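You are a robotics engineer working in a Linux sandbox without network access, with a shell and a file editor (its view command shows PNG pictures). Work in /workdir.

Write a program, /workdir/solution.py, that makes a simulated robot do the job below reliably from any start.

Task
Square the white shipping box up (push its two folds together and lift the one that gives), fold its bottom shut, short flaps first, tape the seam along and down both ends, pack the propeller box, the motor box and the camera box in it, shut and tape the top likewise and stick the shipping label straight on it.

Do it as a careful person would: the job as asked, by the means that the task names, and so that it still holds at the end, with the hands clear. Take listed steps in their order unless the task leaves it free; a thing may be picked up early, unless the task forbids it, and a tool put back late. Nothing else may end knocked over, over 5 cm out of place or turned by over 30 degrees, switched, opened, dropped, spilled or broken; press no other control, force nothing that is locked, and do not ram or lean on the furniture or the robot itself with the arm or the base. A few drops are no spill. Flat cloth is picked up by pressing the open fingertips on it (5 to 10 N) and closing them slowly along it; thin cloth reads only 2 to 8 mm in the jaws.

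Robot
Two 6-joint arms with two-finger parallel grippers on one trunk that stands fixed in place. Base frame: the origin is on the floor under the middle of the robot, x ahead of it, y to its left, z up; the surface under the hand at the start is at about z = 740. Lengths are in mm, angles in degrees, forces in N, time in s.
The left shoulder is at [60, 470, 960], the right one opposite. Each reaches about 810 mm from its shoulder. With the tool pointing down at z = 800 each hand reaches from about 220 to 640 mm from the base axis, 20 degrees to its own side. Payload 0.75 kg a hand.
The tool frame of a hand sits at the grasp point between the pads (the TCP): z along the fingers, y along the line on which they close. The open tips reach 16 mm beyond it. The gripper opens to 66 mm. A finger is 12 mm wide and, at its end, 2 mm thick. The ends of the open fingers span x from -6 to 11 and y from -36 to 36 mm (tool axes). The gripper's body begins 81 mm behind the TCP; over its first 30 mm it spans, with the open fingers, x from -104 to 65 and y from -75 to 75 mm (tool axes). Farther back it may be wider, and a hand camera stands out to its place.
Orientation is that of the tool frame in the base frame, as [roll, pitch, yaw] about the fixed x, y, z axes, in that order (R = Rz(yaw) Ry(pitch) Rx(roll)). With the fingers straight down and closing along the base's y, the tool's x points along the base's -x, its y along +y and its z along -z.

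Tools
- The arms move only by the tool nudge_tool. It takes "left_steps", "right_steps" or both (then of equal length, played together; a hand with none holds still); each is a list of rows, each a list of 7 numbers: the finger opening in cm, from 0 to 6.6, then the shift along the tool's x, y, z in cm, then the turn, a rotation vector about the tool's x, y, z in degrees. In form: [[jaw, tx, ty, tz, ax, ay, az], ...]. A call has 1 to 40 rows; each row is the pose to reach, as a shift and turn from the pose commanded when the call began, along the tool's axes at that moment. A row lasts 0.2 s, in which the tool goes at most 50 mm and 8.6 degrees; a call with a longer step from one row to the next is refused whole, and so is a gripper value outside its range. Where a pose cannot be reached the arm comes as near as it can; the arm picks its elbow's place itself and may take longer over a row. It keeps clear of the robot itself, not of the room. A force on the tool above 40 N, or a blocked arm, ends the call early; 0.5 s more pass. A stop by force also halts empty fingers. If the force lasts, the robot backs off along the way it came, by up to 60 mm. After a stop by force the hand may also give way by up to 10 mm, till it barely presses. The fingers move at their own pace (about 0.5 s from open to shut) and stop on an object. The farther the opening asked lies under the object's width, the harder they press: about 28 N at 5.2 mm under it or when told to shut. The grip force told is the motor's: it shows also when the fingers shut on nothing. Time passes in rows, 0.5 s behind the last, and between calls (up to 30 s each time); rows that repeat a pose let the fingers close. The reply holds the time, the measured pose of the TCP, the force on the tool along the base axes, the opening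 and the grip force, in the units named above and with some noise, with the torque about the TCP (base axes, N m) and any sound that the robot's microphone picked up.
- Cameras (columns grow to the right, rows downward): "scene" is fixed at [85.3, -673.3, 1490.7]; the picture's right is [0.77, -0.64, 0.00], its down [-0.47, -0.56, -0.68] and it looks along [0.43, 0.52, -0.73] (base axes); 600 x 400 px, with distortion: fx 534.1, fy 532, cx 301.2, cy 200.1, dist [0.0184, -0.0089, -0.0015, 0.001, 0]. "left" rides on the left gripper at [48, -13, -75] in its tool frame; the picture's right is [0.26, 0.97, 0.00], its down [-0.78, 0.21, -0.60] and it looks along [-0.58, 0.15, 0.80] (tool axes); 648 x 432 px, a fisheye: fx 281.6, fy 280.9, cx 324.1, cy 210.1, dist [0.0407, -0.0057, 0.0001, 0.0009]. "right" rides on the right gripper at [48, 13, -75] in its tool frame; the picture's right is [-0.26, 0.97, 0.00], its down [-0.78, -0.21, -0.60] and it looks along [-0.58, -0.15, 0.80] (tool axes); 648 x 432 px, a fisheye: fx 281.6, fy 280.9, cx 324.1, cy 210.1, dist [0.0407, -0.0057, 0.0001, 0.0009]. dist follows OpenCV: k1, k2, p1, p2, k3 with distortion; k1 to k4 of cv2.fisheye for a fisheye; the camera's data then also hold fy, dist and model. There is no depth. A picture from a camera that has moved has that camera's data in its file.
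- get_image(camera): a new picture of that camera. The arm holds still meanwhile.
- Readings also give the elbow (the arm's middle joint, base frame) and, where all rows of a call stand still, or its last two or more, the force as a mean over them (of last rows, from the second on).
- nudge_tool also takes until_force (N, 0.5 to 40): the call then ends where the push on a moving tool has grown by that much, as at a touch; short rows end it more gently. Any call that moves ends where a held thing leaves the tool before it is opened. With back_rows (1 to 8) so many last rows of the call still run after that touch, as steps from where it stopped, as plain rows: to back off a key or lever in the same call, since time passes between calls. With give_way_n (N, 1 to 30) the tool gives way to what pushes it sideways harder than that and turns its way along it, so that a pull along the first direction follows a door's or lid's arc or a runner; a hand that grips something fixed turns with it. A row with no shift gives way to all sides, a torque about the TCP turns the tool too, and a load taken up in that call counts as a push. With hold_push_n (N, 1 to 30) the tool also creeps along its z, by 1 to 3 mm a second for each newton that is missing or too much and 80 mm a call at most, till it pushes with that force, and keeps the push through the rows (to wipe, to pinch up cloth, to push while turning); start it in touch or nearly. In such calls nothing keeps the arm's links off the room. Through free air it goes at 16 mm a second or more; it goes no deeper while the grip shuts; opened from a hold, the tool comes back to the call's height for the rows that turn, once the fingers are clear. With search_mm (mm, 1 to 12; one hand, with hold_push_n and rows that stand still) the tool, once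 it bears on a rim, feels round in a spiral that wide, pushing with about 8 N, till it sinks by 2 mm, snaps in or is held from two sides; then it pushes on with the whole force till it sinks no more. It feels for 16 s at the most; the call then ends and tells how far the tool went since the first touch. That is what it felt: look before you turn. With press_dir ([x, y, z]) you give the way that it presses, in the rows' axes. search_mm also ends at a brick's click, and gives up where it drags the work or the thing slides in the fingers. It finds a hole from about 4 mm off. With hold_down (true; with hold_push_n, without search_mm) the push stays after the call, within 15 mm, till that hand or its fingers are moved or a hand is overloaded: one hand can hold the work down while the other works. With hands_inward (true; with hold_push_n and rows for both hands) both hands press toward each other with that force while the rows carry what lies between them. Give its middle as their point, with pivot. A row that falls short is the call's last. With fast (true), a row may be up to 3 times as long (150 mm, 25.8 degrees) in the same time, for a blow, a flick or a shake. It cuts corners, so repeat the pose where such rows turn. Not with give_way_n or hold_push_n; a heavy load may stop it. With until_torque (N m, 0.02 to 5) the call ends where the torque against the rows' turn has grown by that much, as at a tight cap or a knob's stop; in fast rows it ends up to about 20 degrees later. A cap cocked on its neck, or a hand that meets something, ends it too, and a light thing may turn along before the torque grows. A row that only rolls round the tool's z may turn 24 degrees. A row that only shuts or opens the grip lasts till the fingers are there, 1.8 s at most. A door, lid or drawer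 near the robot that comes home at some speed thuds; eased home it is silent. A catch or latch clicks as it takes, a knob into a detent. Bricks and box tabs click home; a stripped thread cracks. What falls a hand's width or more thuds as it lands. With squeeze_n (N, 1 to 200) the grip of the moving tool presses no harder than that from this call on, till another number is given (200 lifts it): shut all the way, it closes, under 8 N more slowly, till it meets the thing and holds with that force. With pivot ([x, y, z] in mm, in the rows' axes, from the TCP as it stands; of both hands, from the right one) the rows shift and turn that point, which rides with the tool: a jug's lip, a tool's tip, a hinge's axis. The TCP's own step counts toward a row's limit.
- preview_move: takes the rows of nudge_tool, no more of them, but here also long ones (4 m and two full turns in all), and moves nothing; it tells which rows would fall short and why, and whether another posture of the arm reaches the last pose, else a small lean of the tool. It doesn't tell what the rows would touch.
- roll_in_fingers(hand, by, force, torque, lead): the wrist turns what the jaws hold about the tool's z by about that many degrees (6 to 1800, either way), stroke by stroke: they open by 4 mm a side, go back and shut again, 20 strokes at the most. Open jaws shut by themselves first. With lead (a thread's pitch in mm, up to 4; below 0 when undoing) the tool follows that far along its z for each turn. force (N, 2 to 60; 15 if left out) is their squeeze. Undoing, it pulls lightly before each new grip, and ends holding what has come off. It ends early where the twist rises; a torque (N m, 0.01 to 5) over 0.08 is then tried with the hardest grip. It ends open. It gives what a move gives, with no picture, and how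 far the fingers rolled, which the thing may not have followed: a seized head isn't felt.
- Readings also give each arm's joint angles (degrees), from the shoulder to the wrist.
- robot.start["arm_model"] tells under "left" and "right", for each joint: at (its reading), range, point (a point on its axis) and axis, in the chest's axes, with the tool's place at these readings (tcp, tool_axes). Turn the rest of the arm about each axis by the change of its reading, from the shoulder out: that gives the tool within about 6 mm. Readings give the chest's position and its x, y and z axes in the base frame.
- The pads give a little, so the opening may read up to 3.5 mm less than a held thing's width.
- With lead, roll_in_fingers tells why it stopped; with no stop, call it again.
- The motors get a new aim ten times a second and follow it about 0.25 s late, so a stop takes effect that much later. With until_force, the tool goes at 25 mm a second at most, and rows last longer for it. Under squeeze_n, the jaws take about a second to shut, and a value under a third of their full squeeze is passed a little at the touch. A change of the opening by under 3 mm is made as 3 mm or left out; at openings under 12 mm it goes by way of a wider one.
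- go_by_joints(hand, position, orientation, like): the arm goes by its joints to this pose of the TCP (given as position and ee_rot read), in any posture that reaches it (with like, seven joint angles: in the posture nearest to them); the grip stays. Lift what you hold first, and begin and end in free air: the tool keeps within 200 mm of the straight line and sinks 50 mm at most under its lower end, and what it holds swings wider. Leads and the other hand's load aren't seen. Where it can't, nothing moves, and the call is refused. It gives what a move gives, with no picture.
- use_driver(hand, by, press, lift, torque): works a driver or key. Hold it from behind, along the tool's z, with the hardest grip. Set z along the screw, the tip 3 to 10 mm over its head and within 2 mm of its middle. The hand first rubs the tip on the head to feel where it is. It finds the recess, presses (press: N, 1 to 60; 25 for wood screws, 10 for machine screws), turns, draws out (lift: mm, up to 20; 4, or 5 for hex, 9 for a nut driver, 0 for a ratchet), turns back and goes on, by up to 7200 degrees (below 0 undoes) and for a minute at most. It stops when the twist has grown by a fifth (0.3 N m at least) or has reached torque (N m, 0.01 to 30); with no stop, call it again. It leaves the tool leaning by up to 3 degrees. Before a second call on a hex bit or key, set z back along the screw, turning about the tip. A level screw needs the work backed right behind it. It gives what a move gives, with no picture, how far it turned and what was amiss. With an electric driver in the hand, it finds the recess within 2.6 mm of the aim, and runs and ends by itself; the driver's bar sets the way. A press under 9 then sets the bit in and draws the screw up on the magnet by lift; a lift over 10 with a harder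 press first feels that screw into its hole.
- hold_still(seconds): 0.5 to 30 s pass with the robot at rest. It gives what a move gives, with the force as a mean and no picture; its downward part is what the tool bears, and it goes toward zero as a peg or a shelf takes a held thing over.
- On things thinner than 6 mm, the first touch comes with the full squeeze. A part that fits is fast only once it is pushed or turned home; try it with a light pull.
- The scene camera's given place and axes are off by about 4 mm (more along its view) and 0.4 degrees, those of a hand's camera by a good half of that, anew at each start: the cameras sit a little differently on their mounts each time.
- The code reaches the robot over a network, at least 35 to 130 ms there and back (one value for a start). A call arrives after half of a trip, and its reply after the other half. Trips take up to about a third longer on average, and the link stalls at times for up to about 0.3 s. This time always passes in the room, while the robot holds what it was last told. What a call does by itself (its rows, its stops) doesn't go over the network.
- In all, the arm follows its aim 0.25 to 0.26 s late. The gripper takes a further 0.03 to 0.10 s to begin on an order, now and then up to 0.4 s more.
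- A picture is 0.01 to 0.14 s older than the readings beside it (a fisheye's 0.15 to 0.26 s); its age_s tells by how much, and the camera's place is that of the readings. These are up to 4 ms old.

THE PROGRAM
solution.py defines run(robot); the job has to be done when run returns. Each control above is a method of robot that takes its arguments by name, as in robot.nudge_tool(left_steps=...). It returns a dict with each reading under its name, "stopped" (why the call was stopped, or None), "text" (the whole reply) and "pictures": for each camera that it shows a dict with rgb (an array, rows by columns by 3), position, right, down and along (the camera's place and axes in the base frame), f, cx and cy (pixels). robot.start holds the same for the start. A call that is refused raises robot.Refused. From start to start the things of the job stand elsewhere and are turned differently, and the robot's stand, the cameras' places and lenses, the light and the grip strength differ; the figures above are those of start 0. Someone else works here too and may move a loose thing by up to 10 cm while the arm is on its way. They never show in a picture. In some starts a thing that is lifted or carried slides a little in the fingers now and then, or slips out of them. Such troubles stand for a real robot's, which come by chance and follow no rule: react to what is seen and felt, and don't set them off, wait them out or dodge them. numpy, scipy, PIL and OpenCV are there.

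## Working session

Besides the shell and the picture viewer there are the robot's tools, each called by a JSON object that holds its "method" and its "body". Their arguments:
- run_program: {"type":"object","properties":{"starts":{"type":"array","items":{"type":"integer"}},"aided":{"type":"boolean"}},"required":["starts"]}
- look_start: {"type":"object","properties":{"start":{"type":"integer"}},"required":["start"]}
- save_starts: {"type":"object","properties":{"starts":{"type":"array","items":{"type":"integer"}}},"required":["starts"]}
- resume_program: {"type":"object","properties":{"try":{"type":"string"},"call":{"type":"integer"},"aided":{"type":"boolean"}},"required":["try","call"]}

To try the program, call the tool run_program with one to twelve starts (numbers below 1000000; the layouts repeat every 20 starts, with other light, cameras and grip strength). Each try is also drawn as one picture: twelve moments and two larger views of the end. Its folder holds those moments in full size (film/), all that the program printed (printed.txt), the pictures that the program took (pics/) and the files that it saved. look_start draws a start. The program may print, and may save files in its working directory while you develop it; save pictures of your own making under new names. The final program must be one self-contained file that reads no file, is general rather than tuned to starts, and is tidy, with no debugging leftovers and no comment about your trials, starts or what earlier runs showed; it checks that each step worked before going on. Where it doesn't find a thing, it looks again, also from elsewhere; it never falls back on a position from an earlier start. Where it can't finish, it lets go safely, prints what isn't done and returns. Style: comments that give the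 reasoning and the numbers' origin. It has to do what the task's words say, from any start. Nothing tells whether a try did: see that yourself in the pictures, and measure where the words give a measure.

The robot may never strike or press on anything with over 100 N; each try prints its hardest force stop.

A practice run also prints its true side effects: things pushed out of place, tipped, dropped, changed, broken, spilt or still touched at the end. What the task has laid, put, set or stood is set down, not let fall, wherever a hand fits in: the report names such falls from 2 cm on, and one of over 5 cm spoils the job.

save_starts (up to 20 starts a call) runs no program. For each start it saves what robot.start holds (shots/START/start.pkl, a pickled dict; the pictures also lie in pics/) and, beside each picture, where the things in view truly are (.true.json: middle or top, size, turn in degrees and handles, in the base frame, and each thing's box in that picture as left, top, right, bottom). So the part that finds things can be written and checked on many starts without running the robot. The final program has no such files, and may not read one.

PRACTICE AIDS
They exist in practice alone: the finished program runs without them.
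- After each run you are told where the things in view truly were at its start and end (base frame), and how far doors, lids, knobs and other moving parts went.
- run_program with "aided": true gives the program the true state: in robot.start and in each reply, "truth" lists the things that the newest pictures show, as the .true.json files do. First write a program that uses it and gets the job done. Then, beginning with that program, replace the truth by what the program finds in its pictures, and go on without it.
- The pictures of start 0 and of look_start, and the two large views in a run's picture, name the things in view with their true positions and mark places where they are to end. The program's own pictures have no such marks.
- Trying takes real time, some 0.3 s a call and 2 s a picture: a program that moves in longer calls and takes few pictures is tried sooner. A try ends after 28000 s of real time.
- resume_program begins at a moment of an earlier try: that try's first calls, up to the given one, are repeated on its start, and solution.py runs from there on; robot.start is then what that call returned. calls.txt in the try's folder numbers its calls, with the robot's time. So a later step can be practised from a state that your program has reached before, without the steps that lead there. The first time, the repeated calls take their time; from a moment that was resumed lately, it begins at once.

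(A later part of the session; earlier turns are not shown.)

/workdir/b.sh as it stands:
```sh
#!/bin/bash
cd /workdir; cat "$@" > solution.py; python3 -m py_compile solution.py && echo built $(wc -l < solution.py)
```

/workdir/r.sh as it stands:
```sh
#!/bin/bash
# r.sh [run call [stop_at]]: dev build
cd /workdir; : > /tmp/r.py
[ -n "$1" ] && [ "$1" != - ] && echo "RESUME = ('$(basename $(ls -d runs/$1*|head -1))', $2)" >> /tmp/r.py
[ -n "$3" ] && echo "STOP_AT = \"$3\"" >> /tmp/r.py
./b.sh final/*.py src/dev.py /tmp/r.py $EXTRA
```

```bash
cd /workdir && cat tools/lg.sh; for s in 106 107 108; do echo "== $s"; W=130 tools/lg.sh 165_start$s | head -70; done
```

```text
#!/bin/bash
# lg.sh run_start from to : compact log between call numbers
f=$(ls -d /workdir/runs/$1* | head -1)/out.txt
sed -E 's/ +/ /g; s/\(the readings are.*//; s/; the commanded pose.*//; s/ (BB|FB|LB|RB|BW|RW)=[0-9]+//g; s/ t=[0-9]+//; s/the force on the tool passed its limit//' $f | awk -v a=${2:-0} -v b=${3:-9999} '{ if ($1 ~ /^[0-9]+$/) n=$1; else if ($1=="STEP"||$1=="call") n=$2; if ($2 ~ /^(left|right)$/) n=m; m=n; if (n+0>=a && n+0<=b) print }' | cut -c1-${W:-170}
== 106
 survey 0.88 0.80 0.89 0.79 0.77 0.83 [ 330.5 -179.2 -0.5 2.4] [-1.2 -0.3 -0.6 3.7 0.4 1.3] [ 0.2 -0.2 0.3 -1.6 0.5 -5.3]
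STEP 51 lay the tape gun ready cpu=10
 51 pick tape g room 37 ()
 61 put tape g room 72 ()
 62 hold tape gun plate[29. 0. 0.] [ 363.9 -562.8 838.7] 10.9 met 0.80 | off [-4.1 0.2 1.7] yaw 11.0 tilt 9 moved [ 0. 0. -2.1] [ 
 64 hold tape gun plate[29. 0. 0.] [ 419. -699.9 841.7] 10.1 met 0.81 | off [-6. 0.1 -2.3] yaw 10.0 tilt 6 moved [-0.2 0. -1.5] [ 
 75 look tape gun [ 422.5 -702.8 769. ] 11.0 met 0.82 | off [-3.5 0.2 0. ] yaw 11.0 tilt 0
STEP 75 open the flat box cpu=11
 75 pick propel room 22 ()
 87 put propel room 18 ()
 99 pick motor room 8 ()
 111 put motor room 18 ()
 121 slide shippi room 18 ((0, 24, -90, 90), (0, 0, 1)) [ 379.7 -207.4 11.6 2.4]
 139 look lying [ 379.3 -204. 11.6 2.7] fl [0. 0. 0. 0.] met 0.81 | off [-2.7 -0. -0.2] yaw -78.0 tilt 0
 139 open_up shippi room 12 ()
 162 look lying [ 375.8 -198.7 10.9 37.6] fl [0. 0. 0. 0.] met 0.82 | off [-1.2 1.3 -0.2] yaw -79.0 tilt 0 LW=36
STEP 162 stand the box bottom up cpu=21
 162 pick camera room 17 ()
 178 put camera room 39 ()
 189 stand_up shippi room 19 (1,) [333. -87. 10. 47.6]
 205 look on flaps [ 327.4 -100. 10. 46.8] fl [-0. -2. 2. -1.] met 0.74 | off [-1. 0.8 -0.5] yaw -79.0 tilt 90 LW=47
STEP 205 square the box cpu=25
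 205 carry shippi room 20 ((0, 0),) [ 327.4 -100. 10. 90. ]
 226 look on flaps [326.9 -99.9 10.1 89.3] fl [-1. -2. 2. 2.] met 0.72 | off [-1.9 1.7 -0.5] yaw -79.0 tilt 90 LW=89
STEP 226 fold the bottom's short flaps cpu=27
 226 carry shippi room 15 ((0, 20),) [366.6 -69.6 61.8 89.3]
 245 look on flaps [365.5 -68.1 63. 87.5] fl [-1. 1. 3. -2.] met 0.80 | off [-2.3 1.1 -0.5] yaw -27.0 tilt 90 LW=88
 245 crease shippi room 17 ((2, 22),)
 263 look on flaps [366.3 -69.1 62.4 87.4] fl [86. 88. 0. -3.] met 0.85 | off [-2.3 0.6 -0.5] yaw -27.0 tilt 90 LW=87
STEP 263 fold the bottom's long flaps cpu=52
 263 fold shippi room 39 ((35, 35),)
 280 look on flaps [365.9 -69.7 62.2 87.4] fl [86. 86. 47. 45.] met 0.83 | off [-1.8 2. -0.5] yaw -27.0 tilt 90 LW=87
STEP 280 tape the bottom cpu=53
 280 pick tape g room 28 ()
 293 tape shippi room 22 (66, 0)
 heard 311:rip 313:rip, rip, rip 316:rip 317:rip 321:rip, rip, rip, rip 322:rip 329:rip 331:rip 335:snap
 336 put tape g room 27 ()
 355 look on flaps [365.8 -70.8 62.4 87.2] fl [90. 90. 90. 90.] met 0.85 | off [-2. 1.9 -0.5] yaw -27.0 tilt 90 LW=87
 tape ############... ############... ##################################### facing 0.67 -0.47
STEP 365 turn the box over cpu=57
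 365 flip shippi room 18 (50, -30)
 share (5, 2, 8) 54 0.00
 395 look on bottom [364.7 -68. 61.4 92.7] fl [1. 2. 3. 4.] met 0.79 | off [-1.9 0.1 0.2] yaw 152.0 tilt 90 LW=87
STEP 395 bend the long top flaps out cpu=59
 395 carry shippi room 17 ((0, 0),) [333. -18. 48. 92.7]
 416 look on bottom [333.5 -16.5 48.3 92.4] fl [1. 2. 3. 1.] met 0.80 | off [-2.2 1.1 0.2] yaw 139.0 tilt 90 LW=87
 416 flare shippi room 17 ((12, 12),)
 433 look on bottom [334. -16.8 48.2 92.4] fl [ 1. 1. -30. -30.] met 0.82 | off [-1.8 -0.1 0.2] yaw 139.0 tilt 90 BT=-31 FT=-32 LW
STEP 433 pack the propeller box cpu=61
 433 pick motor room 21 ()
 444 put motor room 21 ()
 458 pick propel room 16 ()
 472 stow shippi room 28 ()
 share 2 651 0.23
 493 look on bottom [334.1 -16.9 48.2 92.4] fl [ 1. 1. -30. -30.] met 0.80 | off [-1.6 -0.2 0.2] yaw 139.0 tilt 90 BT=-31 FT=-32 L
STEP 493 pack the motor box cpu=64
 493 pick motor room 21 ()
 502 stow shippi room 35 ()
 share 3 651 0.24
 522 look on bottom [333.9 -17.1 48.3 92.4] fl [ 1. 1. -30. -30.] met 0.75 | off [-1.7 -0.5 0.2] yaw 139.0 tilt 90 BT=-31 FT=-32 L
STEP 522 pack the camera box cpu=66
 522 pick camera room 29 ()
 534 stow shippi room 52 ()
 share 4 651 0.08
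 553 look on bottom [333.9 -17.1 48.3 92.4] fl [ 1. 1. -30. -30.] met 0.80 | off [-1.8 -0.5 0.2] yaw 139.0 tilt 90 BT=-31 FT=-32 L
STEP 553 fold the top's short flaps cpu=67
 553 carry shippi room 22 ((0, 0),) [387. -99. 48. 92.4]
 574 look on bottom [388.2 -98.8 47.6 92.3] fl [ 1. 2. -30. -30.] met 0.77 | off [-2.3 0.6 0.2] yaw 138.0 tilt 90 BT=-31 FT=-32 LW
 574 crease shippi room 19 ((2, 12),)
 592 look on bottom [ 389.3 -100. 47.5 92.6] fl [ 86. 86. -30. -30.] met 0.83 | off [-2. 0.2 0.2] yaw 138.0 tilt 90 BT=-31 FT=-32 
== 107
 survey 0.84 0.90 0.89 0.81 0.71 0.81 [ 453.5 -160.3 -4.4 2.3] [ 0.2 0.2 -0.5 0.8 1.1 -1.6] [ 0.5 0.5 0.3 -1. -1. -1.2]
STEP 51 lay the tape gun ready cpu=10
 51 pick tape g room 84 ()
 62 put tape g room 70 ()
 124 look tape gun [ 437.3 -702.8 769. ] 9.9 met 0.59 | off [ 0.3 -1.8 0. ] yaw 9.0 tilt 0
STEP 124 open the flat box cpu=67
 124 pick motor room 44 ()
 134 put motor room 50 ()
 142 pick camera room 8 ()
 156 put camera room 24 ()
 169 slide shippi room 37 ((0, 40, -30, 0), (0, 0, 1)) [ 426.5 -160.3 4.6 2.3]
 189 look lying [ 440.8 -150.7 1.8 2.5] fl [0. 0. 0. 0.] met 0.78 | off [-1.2 0.3 -0.2] yaw -89.0 tilt 0
 189 slide shippi room 42 ((0, 40, -30, 0), (0, 0, 1)) [ 426.5 -160.3 4.6 2.5]
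 207 look lying [ 436.5 -151.3 2.2 2.5] fl [0. 0. 0. 0.] met 0.74 | off [-0.5 -0.3 -0.2] yaw -88.0 tilt 0
 207 open_up shippi room 5 ()
 226 look lying [ 426.2 -175.2 5.6 2.4] fl [0. 0. 0. 0.] met 0.78 | off [ 0.2 -1.2 -0.2] yaw -85.0 tilt 0
STEP 226 open the flat box cpu=72
 226 open_up shippi room 9 ()
 245 look lying [ 425.3 -170.7 5.2 37.7] fl [0. 0. 0. 0.] met 0.80 | off [ 0.3 1.3 -0.2] yaw -85.0 tilt 0 LW=36
STEP 245 stand the box bottom up cpu=73
 245 stand_up shippi room 24 (1,) [333. -87. 10. 47.7]
 262 look on flaps [325.5 -99.7 9.8 48.1] fl [-2. -1. 2. -1.] met 0.56 | off [ 0.2 -0.2 -0.5] yaw -80.0 tilt 90 LW=48
STEP 262 square the box cpu=76
 262 carry shippi room 21 ((0, 0),) [325.5 -99.7 9.8 90. ]
 283 look on flaps [ 325.4 -102. 10.4 89.2] fl [-0. -2. 1. 1.] met 0.61 | off [ 0.7 0.2 -0.5] yaw -80.0 tilt 90 LW=89
STEP 283 fold the bottom's short flaps cpu=77
 283 carry shippi room 20 ((0, 20),) [387. -45. 57. 89.2]
 302 look on flaps [386.5 -48.2 58.8 86.5] fl [-1. 1. 1. -1.] met 0.69 | off [-0. 0.6 -0.5] yaw -32.0 tilt 90 LW=87
 302 crease shippi room 22 ((2, 22),)
 call 311 STOP stopped in row 2 (right hand): the held thing left the tool
 322 look on flaps [385.4 -49.4 57.8 87.5] fl [86. 86. -1. 0.] met 0.75 | off [-0.2 0.5 -0.5] yaw -32.0 tilt 90 LW=88
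STEP 322 fold the bottom's long flaps cpu=97
 322 fold shippi room 39 ((35, 35),)
 340 look on flaps [383.3 -51.1 58.1 87. ] fl [86. 86. 46. 47.] met 0.72 | off [-0.6 0.9 -0.5] yaw -32.0 tilt 90 LW=87
STEP 340 tape the bottom cpu=98
 340 pick tape g room 28 ()
 355 tape shippi room 26 (66, 0)
 heard 376:rip 378:rip, rip, rip 379:rip 381:rip 382:rip 386:rip, rip, rip, rip 387:rip 394:rip 396:rip 400:snap
 401 put tape g room 29 ()
 420 look on flaps [383.7 -52.4 58.4 87.1] fl [90. 90. 91. 89.] met 0.76 | off [ 0.2 0.3 -0.5] yaw -32.0 tilt 90 LW=87
 tape +###########... ###########.... ##################################### facing 0.67 -0.48
STEP 430 turn the box over cpu=102
 430 flip shippi room 21 (50, -30)
 share (5, 2, 8) 54 0.00
 460 look on bottom [382. -47.9 58.2 92.5] fl [-0. 3. 1. 3.] met 0.66 | off [0.4 0.2 0.2] yaw 148.0 tilt 90 LW=87
STEP 460 bend the long top flaps out cpu=104
 460 pick camera room 35 ()
 470 put camera room 22 ()
 479 carry shippi room 20 ((0, 0),) [360. -18. 39. 92.5]
 499 look on bottom [360.4 -19.2 39. 92.2] fl [1. 2. 2. 4.] met 0.66 | off [-1.3 -0.7 0.2] yaw 129.0 tilt 90 LW=87
 499 flare shippi room 31 ((12, 12),)
 515 look on bottom [361.1 -19.5 38.3 92.4] fl [ 1. 2. -31. -32.] met 0.69 | off [-1.2 0.5 0.2] yaw 128.0 tilt 90 BT=-30 FT=-32 LW
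STEP 515 pack the propeller box cpu=107
 515 pick propel room 7 ()
 525 stow shippi room 15 ()
 share 2 651 0.23
 542 look on bottom [361.3 -19.3 38.3 92.3] fl [ 1. 2. -31. -32.] met 0.64 | off [-1. 0.8 0.2] yaw 128.0 tilt 90 BT=-30 FT=-32 LW=
STEP 542 pack the motor box cpu=109
 542 pick motor room 27 ()
 551 stow shippi room 26 ()
 share 3 651 0.21
 567 look on bottom [361.4 -19.8 38.3 92.4] fl [ 1. 2. -31. -32.] met 0.66 | off [-0.8 0.3 0.2] yaw 128.0 tilt 90 BT=-30 FT=-32 LW
STEP 567 pack the camera box cpu=110
 567 pick camera room 37 ()
 582 stow shippi room 35 ()
 share 4 651 0.10
 604 look on bottom [361.4 -19.5 38.3 92.5] fl [ 1. 2. -31. -31.] met 0.66 | off [-0.8 0.5 0.2] yaw 128.0 tilt 90 BT=-30 FT=-32 LW
STEP 604 fold the top's short flaps cpu=111
 604 carry shippi room 22 ((0, 0),) [387. -99. 48. 92.5]
 623 look on bottom [ 386.5 -101. 48.3 91.9] fl [ 1. 2. -31. -31.] met 0.75 | off [-0.6 -0. 0.2] yaw 138.0 tilt 90 BT=-30 FT=-32 L
== 108
 survey 0.80 0.73 0.86 0.86 0.67 0.73 [ 491.7 -124.4 -32.5 2.4] [-1.4 -0.4 0.6 4.2 0.1 -0. ] [ 0.6 0.1 0.4 -2. -0.1 3. ]
STEP 51 lay the tape gun ready cpu=10
 51 pick tape g room 51 ()
 64 put tape g room 61 ()
 65 hold tape gun plate[29. 0. 0.] [ 409.4 -508.6 830.5] 22.9 met 0.75 | off [-4.6 1.4 2.5] yaw 23.0 tilt 20 moved [-0.2 0. -0.1] 
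 67 hold tape gun plate[29. 0. 0.] [ 419.6 -601.4 826.5] 10.2 met 0.60 | off [-4.4 1.6 1.5] yaw 10.0 tilt 21 moved [ 3.7 0. -0.9] 
 79 look tape gun [ 421. -600.4 769. ] 10.8 met 0.68 | off [-3. 2.6 0. ] yaw 10.0 tilt 0
STEP 79 open the flat box cpu=11
 79 pick propel room 65 ()
 95 put propel room 52 ()
 107 pick motor room 21 ()
 124 hold motor box [268.9 -57.8 754.1] -88.2 met 0.57 | off [ 3.9 1.2 -5.9] yaw -88.0 tilt 0 moved [ 0.6 0. -6.5] [ 0. 15.8 -0. ]
 125 put motor room 19 ()
 134 slide shippi room 14 ((-90, 40, -60, 0), (0, 0, 1)) [ 412.7 -125.9 -13.3 2.4]
 152 look lying [ 440.3 -120.6 -8.8 2.7] fl [0. 0. 0. 0.] met 0.87 | off [-2.7 2.4 -0.2] yaw -99.0 tilt 0
 152 open_up shippi room 12 ()
 174 look lying [ 441.3 -114.2 -8.8 35.5] fl [0. 0. 0. 0.] met 0.83 | off [-2.7 2.8 -0.2] yaw -99.0 tilt 0 LW=34
STEP 174 stand the box bottom up cpu=18
 174 stand_up shippi room 26 (1,) [333. -87. 10. 45.5]
 190 look on flaps [325.9 -98.6 10. 47.1] fl [ 0. 0. 2. -1.] met 0.65 | off [-1.8 1.8 -0.5] yaw -80.0 tilt 90 LW=47
STEP 190 square the box cpu=19
 190 carry shippi room 22 ((0, 0),) [325.9 -98.6 10. 90. ]
 211 look on flaps [325.7 -97.5 10.1 89.8] fl [-1. 1. 3. -1.] met 0.68 | off [-1.9 2.3 -0.5] yaw -80.0 tilt 90 LW=89
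STEP 211 fold the bottom's short flaps cpu=21
 211 carry shippi room 24 ((0, 20),) [387. -45. 57. 89.8]
 230 look on flaps [387.7 -46.6 57.7 88.7] fl [-1. -0. 4. -1.] met 0.68 | off [-2.8 1.5 -0.5] yaw -32.0 tilt 90 LW=89
 230 crease shippi room 23 ((2, 22),)
 call 242 STOP stopped in row 2 (left hand): the held thing left the tool
 253 look on flaps [384.9 -46.2 56.9 88. ] fl [86. 86. 1. -0.] met 0.76 | off [-2.3 2. -0.5] yaw -33.0 tilt 90 LW=88
STEP 253 fold the bottom's long flaps cpu=49
 253 fold shippi room 39 ((35, 35),)
 271 look on flaps [385.5 -46.2 57.4 87.2] fl [86. 86. 45. 46.] met 0.77 | off [-2.9 1.2 -0.5] yaw -33.0 tilt 90 LW=87
STEP 271 tape the bottom cpu=50
 271 pick tape g room 19 ()
 288 tape shippi room 26 (66, 0)
 heard 302:rip 304:rip, rip 307:rip 308:rip 312:rip, rip, rip, rip 315:rip 321:rip 322:rip 323:rip 327:snap
 328 put tape g room 22 ()
 345 look on flaps [385.9 -46.8 57.1 87.4] fl [90. 90. 90. 89.] met 0.81 | off [-2.5 1.6 -0.5] yaw -33.0 tilt 90 LW=87
 tape ############... ###########.... ##################################### facing 0.67 -0.48
STEP 355 turn the box over cpu=54
 355 flip shippi room 18 (50, -30)
 share (5, 2, 8) 54 0.00
 386 look on bottom [387.2 -43.8 55.6 92.5] fl [ 0. 2. 5. -0.] met 0.73 | off [-2.5 2. 0.2] yaw 146.0 tilt 90 LW=87
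STEP 386 bend the long top flaps out cpu=55
 386 carry shippi room 19 ((0, 0),) [360. -18. 48. 92.5]
 405 look on bottom [360.8 -18.3 47.9 92. ] fl [-0. 3. 5. 0.] met 0.76 | off [-2.7 2.1 0.2] yaw 138.0 tilt 90 LW=87
 405 flare shippi room 31 ((12, 12),)
 421 look on bottom [361. -18.2 47.6 92.4] fl [ 1. 2. -31. -30.] met 0.77 | off [-2.4 2. 0.2] yaw 138.0 tilt 90 BT=-31 FT=-31 LW=8
STEP 421 pack the propeller box cpu=58
 421 pick propel room 13 ()
 433 stow shippi room 22 ()
 share 2 651 0.21
 454 look on bottom [361.3 -18.1 47.6 92.6] fl [ 1. 3. -30. -30.] met 0.75 | off [-1.9 2. 0.2] yaw 138.0 tilt 90 BT=-31 FT=-31 LW=
STEP 454 pack the motor box cpu=59
 454 pick motor room 17 ()
 468 stow shippi room 22 ()
 469 hold motor box [268.7 373.8 835.2] 0.3 met 0.85 | off [-2.3 3.8 0.2] yaw 1.0 tilt 0 moved [0.1 2.1 0.2] [-33.2 0.5 -83.6]
 share 3 651 0.23
 486 look on bottom [361.4 -18.2 47.6 92.3] fl [ 1. 3. -31. -30.] met 0.75 | off [-2. 2.1 0.2] yaw 138.0 tilt 90 BT=-31 FT=-31 LW=
STEP 486 pack the camera box cpu=60
 486 pick camera room 31 ()
 502 stow shippi room 41 ()
 share 4 651 0.05
 519 look on bottom [361.3 -18.1 47.6 92.4] fl [ 1. 3. -30. -30.] met 0.74 | off [-2. 2.1 0.2] yaw 138.0 tilt 90 BT=-31 FT=-31 LW=
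STEP 519 fold the top's short flaps cpu=62
 519 carry shippi room 22 ((0, 0),) [387. -99. 48. 92.4]
 539 look on bottom [ 387.1 -100.7 47.9 92.6] fl [ 2. 3. -30. -30.] met 0.75 | off [-1.8 1.1 0.2] yaw 138.0 tilt 90 BT=-31 FT=-31 
 539 crease shippi room 18 ((2, 12),)
 call 550 STOP stopped in row 2 (left hand): the held thing left the tool
 561 look on bottom [ 387.3 -101.1 47.4 92.5] fl [ 86. 86. -31. -30.] met 0.76 | off [-3.1 2.2 0.2] yaw 138.0 tilt 90 BT=-31 FT=-3
```

```bash
cd /workdir && ./b.sh final/*.py && cat final/9job.py
```

```text
built 2525


# ---------------------------------------------------------------------------------------------------------------
# The job

CREASED, HALF_SHUT, SHUT, FLARED = 86.0, 45.0, 90.0, -32.0    # where flaps rest after each treatment
SQUARING_PLACE, WORK_PLACE = vec(360, -60, 10), vec(360, -45, 48)    # near these, both arms reach the box best
TRIES = 8


class Job(Planner):
    def __init__(self, robot):
        super().__init__(robot)
        self.outcomes, self.gun_home, self.skew, self.aside = [], None, None, 9
        self.jams, self.jammed, self.taped, self.labelled = 0, False, set(), False

    def change_box(self, outcomes, action, *arguments):
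        """Does something to the box, and looks which of the possible outcomes has come about. Gives the pictures."""
        self.handling, self.outcomes = self.box, [*outcomes, self.box.at()]
        self.do(action, self.box, *arguments)
        return self.look_at_box()

    def evidence(self, shots, guess, others):
        """Either way up the box has the same outline, but a seam that is shut or known to be taped has to show its tape."""
        taped = isinstance(guess, Box) and (guess.stance in self.taped or guess.is_shut())
        return super().evidence(shots, guess, others) + (1000 * (share(shots, guess.tape_track()[0][0], TAPE) - 0.4) if taped else 0)

    def look_at_box(self):
        outcomes, self.outcomes = self.outcomes, []
        return self.look(self.box, *outcomes)

    def make_room(self, work, around, transport, *details):
        """Sees to it that `work`, a function of the box that gives orders, has room: moves the box, parks the wares."""
        box = self.box
        # A box is set down a few mm off its aim; only a lack of room is worth moving it again.
        for need in (FAIR, 2, -1):
            room = self.room_for(work, box)
            there = room < need and self.site(work, box, around, transport, *details)
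            if not there or self.room_for(work, there) < room + 3:
                break
            self.clear([(self.cleared(), transport, box, there, *details), *work(there)], there)
            self.change_box([there], transport, there, *details)
        self.clear(work(box), box)

    def gun_room(self, gun):
        return self.rehearse(self.space([self.gun]), SCANT, pick, gun, "right", GUN_GRASP).room

    def gun_spot(self):
        """The place farthest to the right at which the gun can be taken for taping."""
        for y, x, turn in itertools.product(range(-700, -400, 20), range(400, 600, 20), (10, 0, 20, 30)):
            there = self.gun.at(x, y, turn, stance="plate")
            if self.inside_mat(np.vstack([corners for corners, _ in there.solids()])) > 0 and self.gun_room(there) > AMPLE:
                return there
        return self.gun_home

    def gun_is_ready(self):
        in_the_way = self.box.stance == "lying" and self.gun.where.value[1] > self.gun_spot().where.value[1] + 60
        return len(self.taped) == 2 or not in_the_way and self.gun.rests_on("plate") and self.gun_room(self.gun) > 0

    def gun_is_home(self):
        far, turned = gap(self.gun.frame(), self.gun_home.frame())
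        return far < 25 and turned < 12 and not self.gun.lost

    def heaving_spot(self):
        """A place in the middle of the free mat where the hanging gun can be laid down."""
        gun, space = self.gun, self.space([self.gun])
        start = self.best(self.scant, space, heave, gun, None)
        for turn, x, y in itertools.product((10, 50, -30, 90, -90), (420, 380, 460), (-540, -480, -600)) if start else []:
            there = gun.at(x, y, turn, stance="plate")
            if self.inside_mat([there.where.value]) > 60 and self.best(min(FAIR, start.room - 3), space, heave, gun, there):
                return there
        raise NoRoom("no room to turn the tape gun over")

    def move_gun(self, there):
        gun = self.handling = self.gun
        if gun.stance in ("roller", "roll"):
            self.do(topple, gun)
            gun.rest("plate")
        elif gun.stance == "plate" and self.best(self.scant, self.space([gun]), pick, gun, "right", PLAIN_GUN_GRASP):
            self.take(gun, "right", PLAIN_GUN_GRASP)
            self.lay(gun, there.frame())
        else:
            there = self.heaving_spot()
            self.do(heave, gun, there)
            gun.become(there)
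        self.look(gun)

    def open_box(self):
        box, space = self.box, self.cleared()
        self.make_room(lambda b: [(space, open_up, b), (space, stand_up, b.at(corner=35), None)], box.where.value[:3], slide)
        self.change_box([box.at(corner=corner) for corner in (35, 25, 45, 14)], open_up)

    def stand_box(self):
        box, space = self.box, self.cleared()
        self.make_room(lambda b: [(space, stand_up, b, None)], box.where.value[:3], slide)

        def work(b):
            return [(space, carry, b, b.at(corner=90), 137)]

        there = self.site(work, box.at(corner=box.corner + 10, stance="on flaps"), SQUARING_PLACE, stand_up)
        if not there:
            raise NoRoom("no room to stand the box up")
        self.clear([(space, stand_up, box, there), *work(there)], there)
        self.change_box([there, there.at(corner=box.corner), box.at(corner=2)], stand_up, there)

    def square_box(self):
        # Bent corners spring back by 47 degrees.
        box, space, bend = self.box, self.cleared(), 90 + 47 * np.sign(90 - self.box.corner)
        self.make_room(lambda b: [(space, carry, b, b.at(corner=90), bend)], SQUARING_PLACE, carry, None)
        self.change_box([box.at(corner=90), box.at(corner=80)], carry, box.at(corner=90), bend)

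    def shutting(self, box, first=0):
        """The orders that shut the box's upper end, from the `first` on, and the one that gets it away afterwards."""
        space, shut = self.cleared(), box.at(flaps=SHUT)
        return [(space, crease, box, 22), (space, fold, box), (space, tape, box, self.gun),
                (space, flip, shut, self.aside) if box.stance == "on flaps" else (space, shove, shut, None)][first:]

    def crease_short_flaps(self):
        box = self.box
        self.make_room(self.shutting, WORK_PLACE, *((carry, None) if box.flaps.value[:2].max() < 12 else (shove,)))
        outcomes = [box.at(flaps=[*short, *box.flaps.value[2:]]) for short in itertools.product((CREASED, 20), repeat=2)]
        self.change_box(outcomes, crease, max(12, 22 - 5 * self.jams))
        self.jammed = False

    @staticmethod
    def folded(box):
        """Each long flap either stays half shut or has not been creased."""
        return [box.at(flaps=[CREASED, CREASED, *long]) for long in itertools.product((HALF_SHUT, 8), repeat=2)]

    def fold_long_flaps(self):
        box = self.box
        self.make_room(lambda b: self.shutting(b, 1), box.where.value[:3], shove)
        self.change_box(self.folded(box), fold)
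        # Long flaps that both stay upright have jammed on short ones that stand too high. Those get a tighter pinch.
        self.jammed = box.flaps.value[2:].max() < 28
        self.jams += self.jammed

    def note_if_taped(self):
        """Looks at the seam and at both ends of a shut box; if an end cannot be seen, the tape's sound has to do."""
        box = self.box
        if box.is_shut():
            track = box.tape_track()
            shots = self.views([box.rim()[:3, 3]] * 2) + self.views(*zip(*[(points.mean(axis=0), heading(-outward)) for points, outward in track[1:]]))
            if min(share(shots, points, TAPE, outward, unseen=1) for points, outward in track) > 0.85:
                self.taped.add(box.stance)

    def tape_seam(self):
        box, gun, place = self.box, self.gun, self.gun.frame()
        self.make_room(lambda b: self.shutting(b, 2), box.where.value[:3], shove)
        # The gun is taken only if there is room to use it.
        self.way(tape, box, gun, touching=[gun])
        self.take(gun, "right", GUN_GRASP)
        self.hold("right", gun, GUN_GRASP)
        self.outcomes = [box.at(flaps=SHUT), *self.folded(box)]
        self.do(tape, box, gun)
        box.flaps.expect(SHUT)
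        self.lay(gun, place)
        self.look_at_box()
        self.note_if_taped()

    def turn_over(self):
        box, space = self.box, self.cleared()

        def upright(b):
            return b.at(corner=180 - b.corner, stance="on bottom", flaps=0)

        self.make_room(lambda b: [(space, flip, b, self.aside), (space, carry, upright(b), None, None)], box.where.value[:3], shove)
        self.change_box([upright(box)], flip, self.aside)
        # Should it not have tipped, it is taken farther from its middle.
        self.aside += 4

    def packing(self, box):
        space = self.cleared()
        return [(space, flare, box)] * bool(box.flaps.value[2:].max() > -20) + [(space, stow, box, ware) for ware in self.wares if not ware.packed]

    def flare_long_flaps(self):
        box = self.box
        self.make_room(self.packing, WORK_PLACE, carry, None)
        self.change_box([box.at(flaps=[0, 0, *long]) for long in itertools.product((FLARED, -10), repeat=2)], flare)

    def pack(self, ware):
        self.make_room(self.packing, WORK_PLACE, carry, None)
        grasps = self.grasps(self.space([ware]), self.scant, ware)
        if not grasps:
            raise NoRoom(f"no room to pick up the {ware.name}")
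        self.take(ware, *grasps[0])
        self.do(stow, self.box, ware)
        if not self.note_if_packed(ware, [self.shoot("left")]):
            raise Hindered(f"the {ware.name} is not to be seen in the box")
        self.look_at_box()

    def note_if_packed(self, ware, shots):
        """The smallest ware covers 8 percent of the box's floor."""
        ware.packed = share(shots, self.box.floor_points(), ware.shapes[0][1]) > 0.03
        if ware.packed:
            self.things.remove(ware)
        return ware.packed

    def stick_label(self):
        box, label, space = self.box, self.label, self.cleared()
        if not label.holder:
            free = [box, label, self.feeder, *self.wares]
            self.skew = next((skew for skew in (-30, -15, 0, -45) if self.best(FAIR, self.space(free), peel, label, skew)), -30)
            self.make_room(lambda b: [(self.space(free, [b]), peel, label, self.skew), (space, stick, b, label, self.skew)], box.where.value[:3], shove)
            self.handling = label
            self.do(peel, label, self.skew, touching=[self.feeder])
        shots = self.change_box([], stick, label, self.skew)
        # The label hides the tape on its side of the seam.
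        self.labelled = share(shots, apply(box.rim(), [(x, y, CARD) for x in (4, 10) for y in range(-40, 41, 10)]), TAPE) < 0.2
        if self.labelled:
            self.things.remove(label)

    def steps(self):
        """Each step with the test of whether it is done."""
        box, turned = self.box, self.box.stance == "on bottom"
        short, long = box.flaps.value[:2], box.flaps.value[2:]

        def shutting(end, stance, past):
            return [(f"fold the {end}'s short flaps", past or stance in self.taped or short.min() > 70 and not self.jammed, self.crease_short_flaps),
                    (f"fold the {end}'s long flaps", past or stance in self.taped or long.min() > 28, self.fold_long_flaps),
                    (f"tape the {end}", past or stance in self.taped, self.tape_seam)]

        return [("lay the tape gun ready", self.gun_is_ready(), lambda: self.move_gun(self.gun_spot())),
                ("open the flat box", box.stance != "lying" or box.corner > 18, self.open_box),
                ("stand the box bottom up", box.stance != "lying", self.stand_box),
                ("square the box", turned or short.min() > 70 or abs(box.corner - 90) < 4, self.square_box),
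                *shutting("bottom", "on flaps", turned),
                ("turn the box over", turned, self.turn_over),
                ("bend the long top flaps out", turned and (long.max() < -20 or self.wares[-1].packed), self.flare_long_flaps),
                *((f"pack the {ware.name}", ware.packed, functools.partial(self.pack, ware)) for ware in self.wares),
                *((name, turned and done, act) for name, done, act in shutting("top", "on bottom", False)),
                ("stick the label on", self.labelled, self.stick_label),
                ("put the tape gun back", self.gun_is_home(), lambda: self.move_gun(self.gun_home))]

    def let_go(self):
        """Draws both hands back from whatever they touch, and puts back what they hold."""
        for arm in self.arms.values():
            if arm.held and arm.opening < arm.held.width - 8:
                arm.held.set_free()
        self.grip(**{h: min(OPEN, arm.opening + 12) for h, arm in self.arms.items() if not arm.held})
        # The tape gun goes far enough for its tape to be cut, while the left hand still holds the box down.
        for h, arm in reversed(self.arms.items()):
            arm.goal = arm.pose
            if self.space().gap(self.balls(h)) < 10:
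                away = shifted(arm.goal, (130 if arm.held is self.gun else 60) * unit(Z - 0.5 * arm.goal[:3, 2]))
                if self.rehearse(Space(self.fixed), SCANT, lambda bot: bot.travel(**{h: away})).room > SCANT:
                    self.move(**{h: away}, step=6)
        if self.handling.holder and self.handling is not self.label:
            self.lay(self.handling, self.handling.at().frame())

    def recover(self):
        """After a hindrance: lets go, and looks how far the step has got and where the thing that it handled now is."""
        self.let_go()
        thing, shots = self.handling, self.look_at_box()
        if thing in self.wares and self.box.stance == "on bottom" and self.note_if_packed(thing, shots):
            return
        if thing is not self.box and not thing.holder:
            # The job can go on until the thing is needed again.
            with contextlib.suppress(GiveUp):
                self.look(thing)
        if self.box.stance not in self.taped:
            self.note_if_taped()

    def attempt(self, name, act):
        self.handling = self.box
        for action in (act, self.recover, self.recover):
            try:
                return action()
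            except Hindered as why:
                print(f"While trying to {name}: {why}.")
                # The rehearsals err on the safe side by a centimetre.
                self.scant -= 4 * isinstance(why, NoRoom)
        raise GiveUp(f"could not {name}")

    def work(self):
        """Always takes the first step that is not done, so that one that has come undone is done again."""
        tries = collections.Counter()
        while True:
            name, act = next(((name, act) for name, done, act in self.steps() if not done), (None, None))
            if not name:
                return
            if not tries[name]:
                self.scant, self.doubted = SCANT, []
            tries[name] += 1
            if tries[name] > TRIES:
                raise GiveUp(f"could not {name}")
            self.attempt(name, act)

    def run(self):
        try:
            self.take_over()
            self.survey()
            self.gun_home = self.gun.at()
            self.work()
            print("The box is packed, taped and labelled.")
        except (GiveUp, Hindered) as why:
            undone = [name for name, done, _ in self.steps() if not done] if self.gun_home else ["everything"]
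            print(f"Giving up: {why}. Not done: {'; '.join(undone)}.")
            with contextlib.suppress(Hindered):
                self.let_go()
        with contextlib.suppress(Hindered):
            self.travel(**REST)


def run(robot):
    Job(robot).run()
```

```bash
cd /workdir && EXTRA="" ./r.sh
```

```text
built 2644
```

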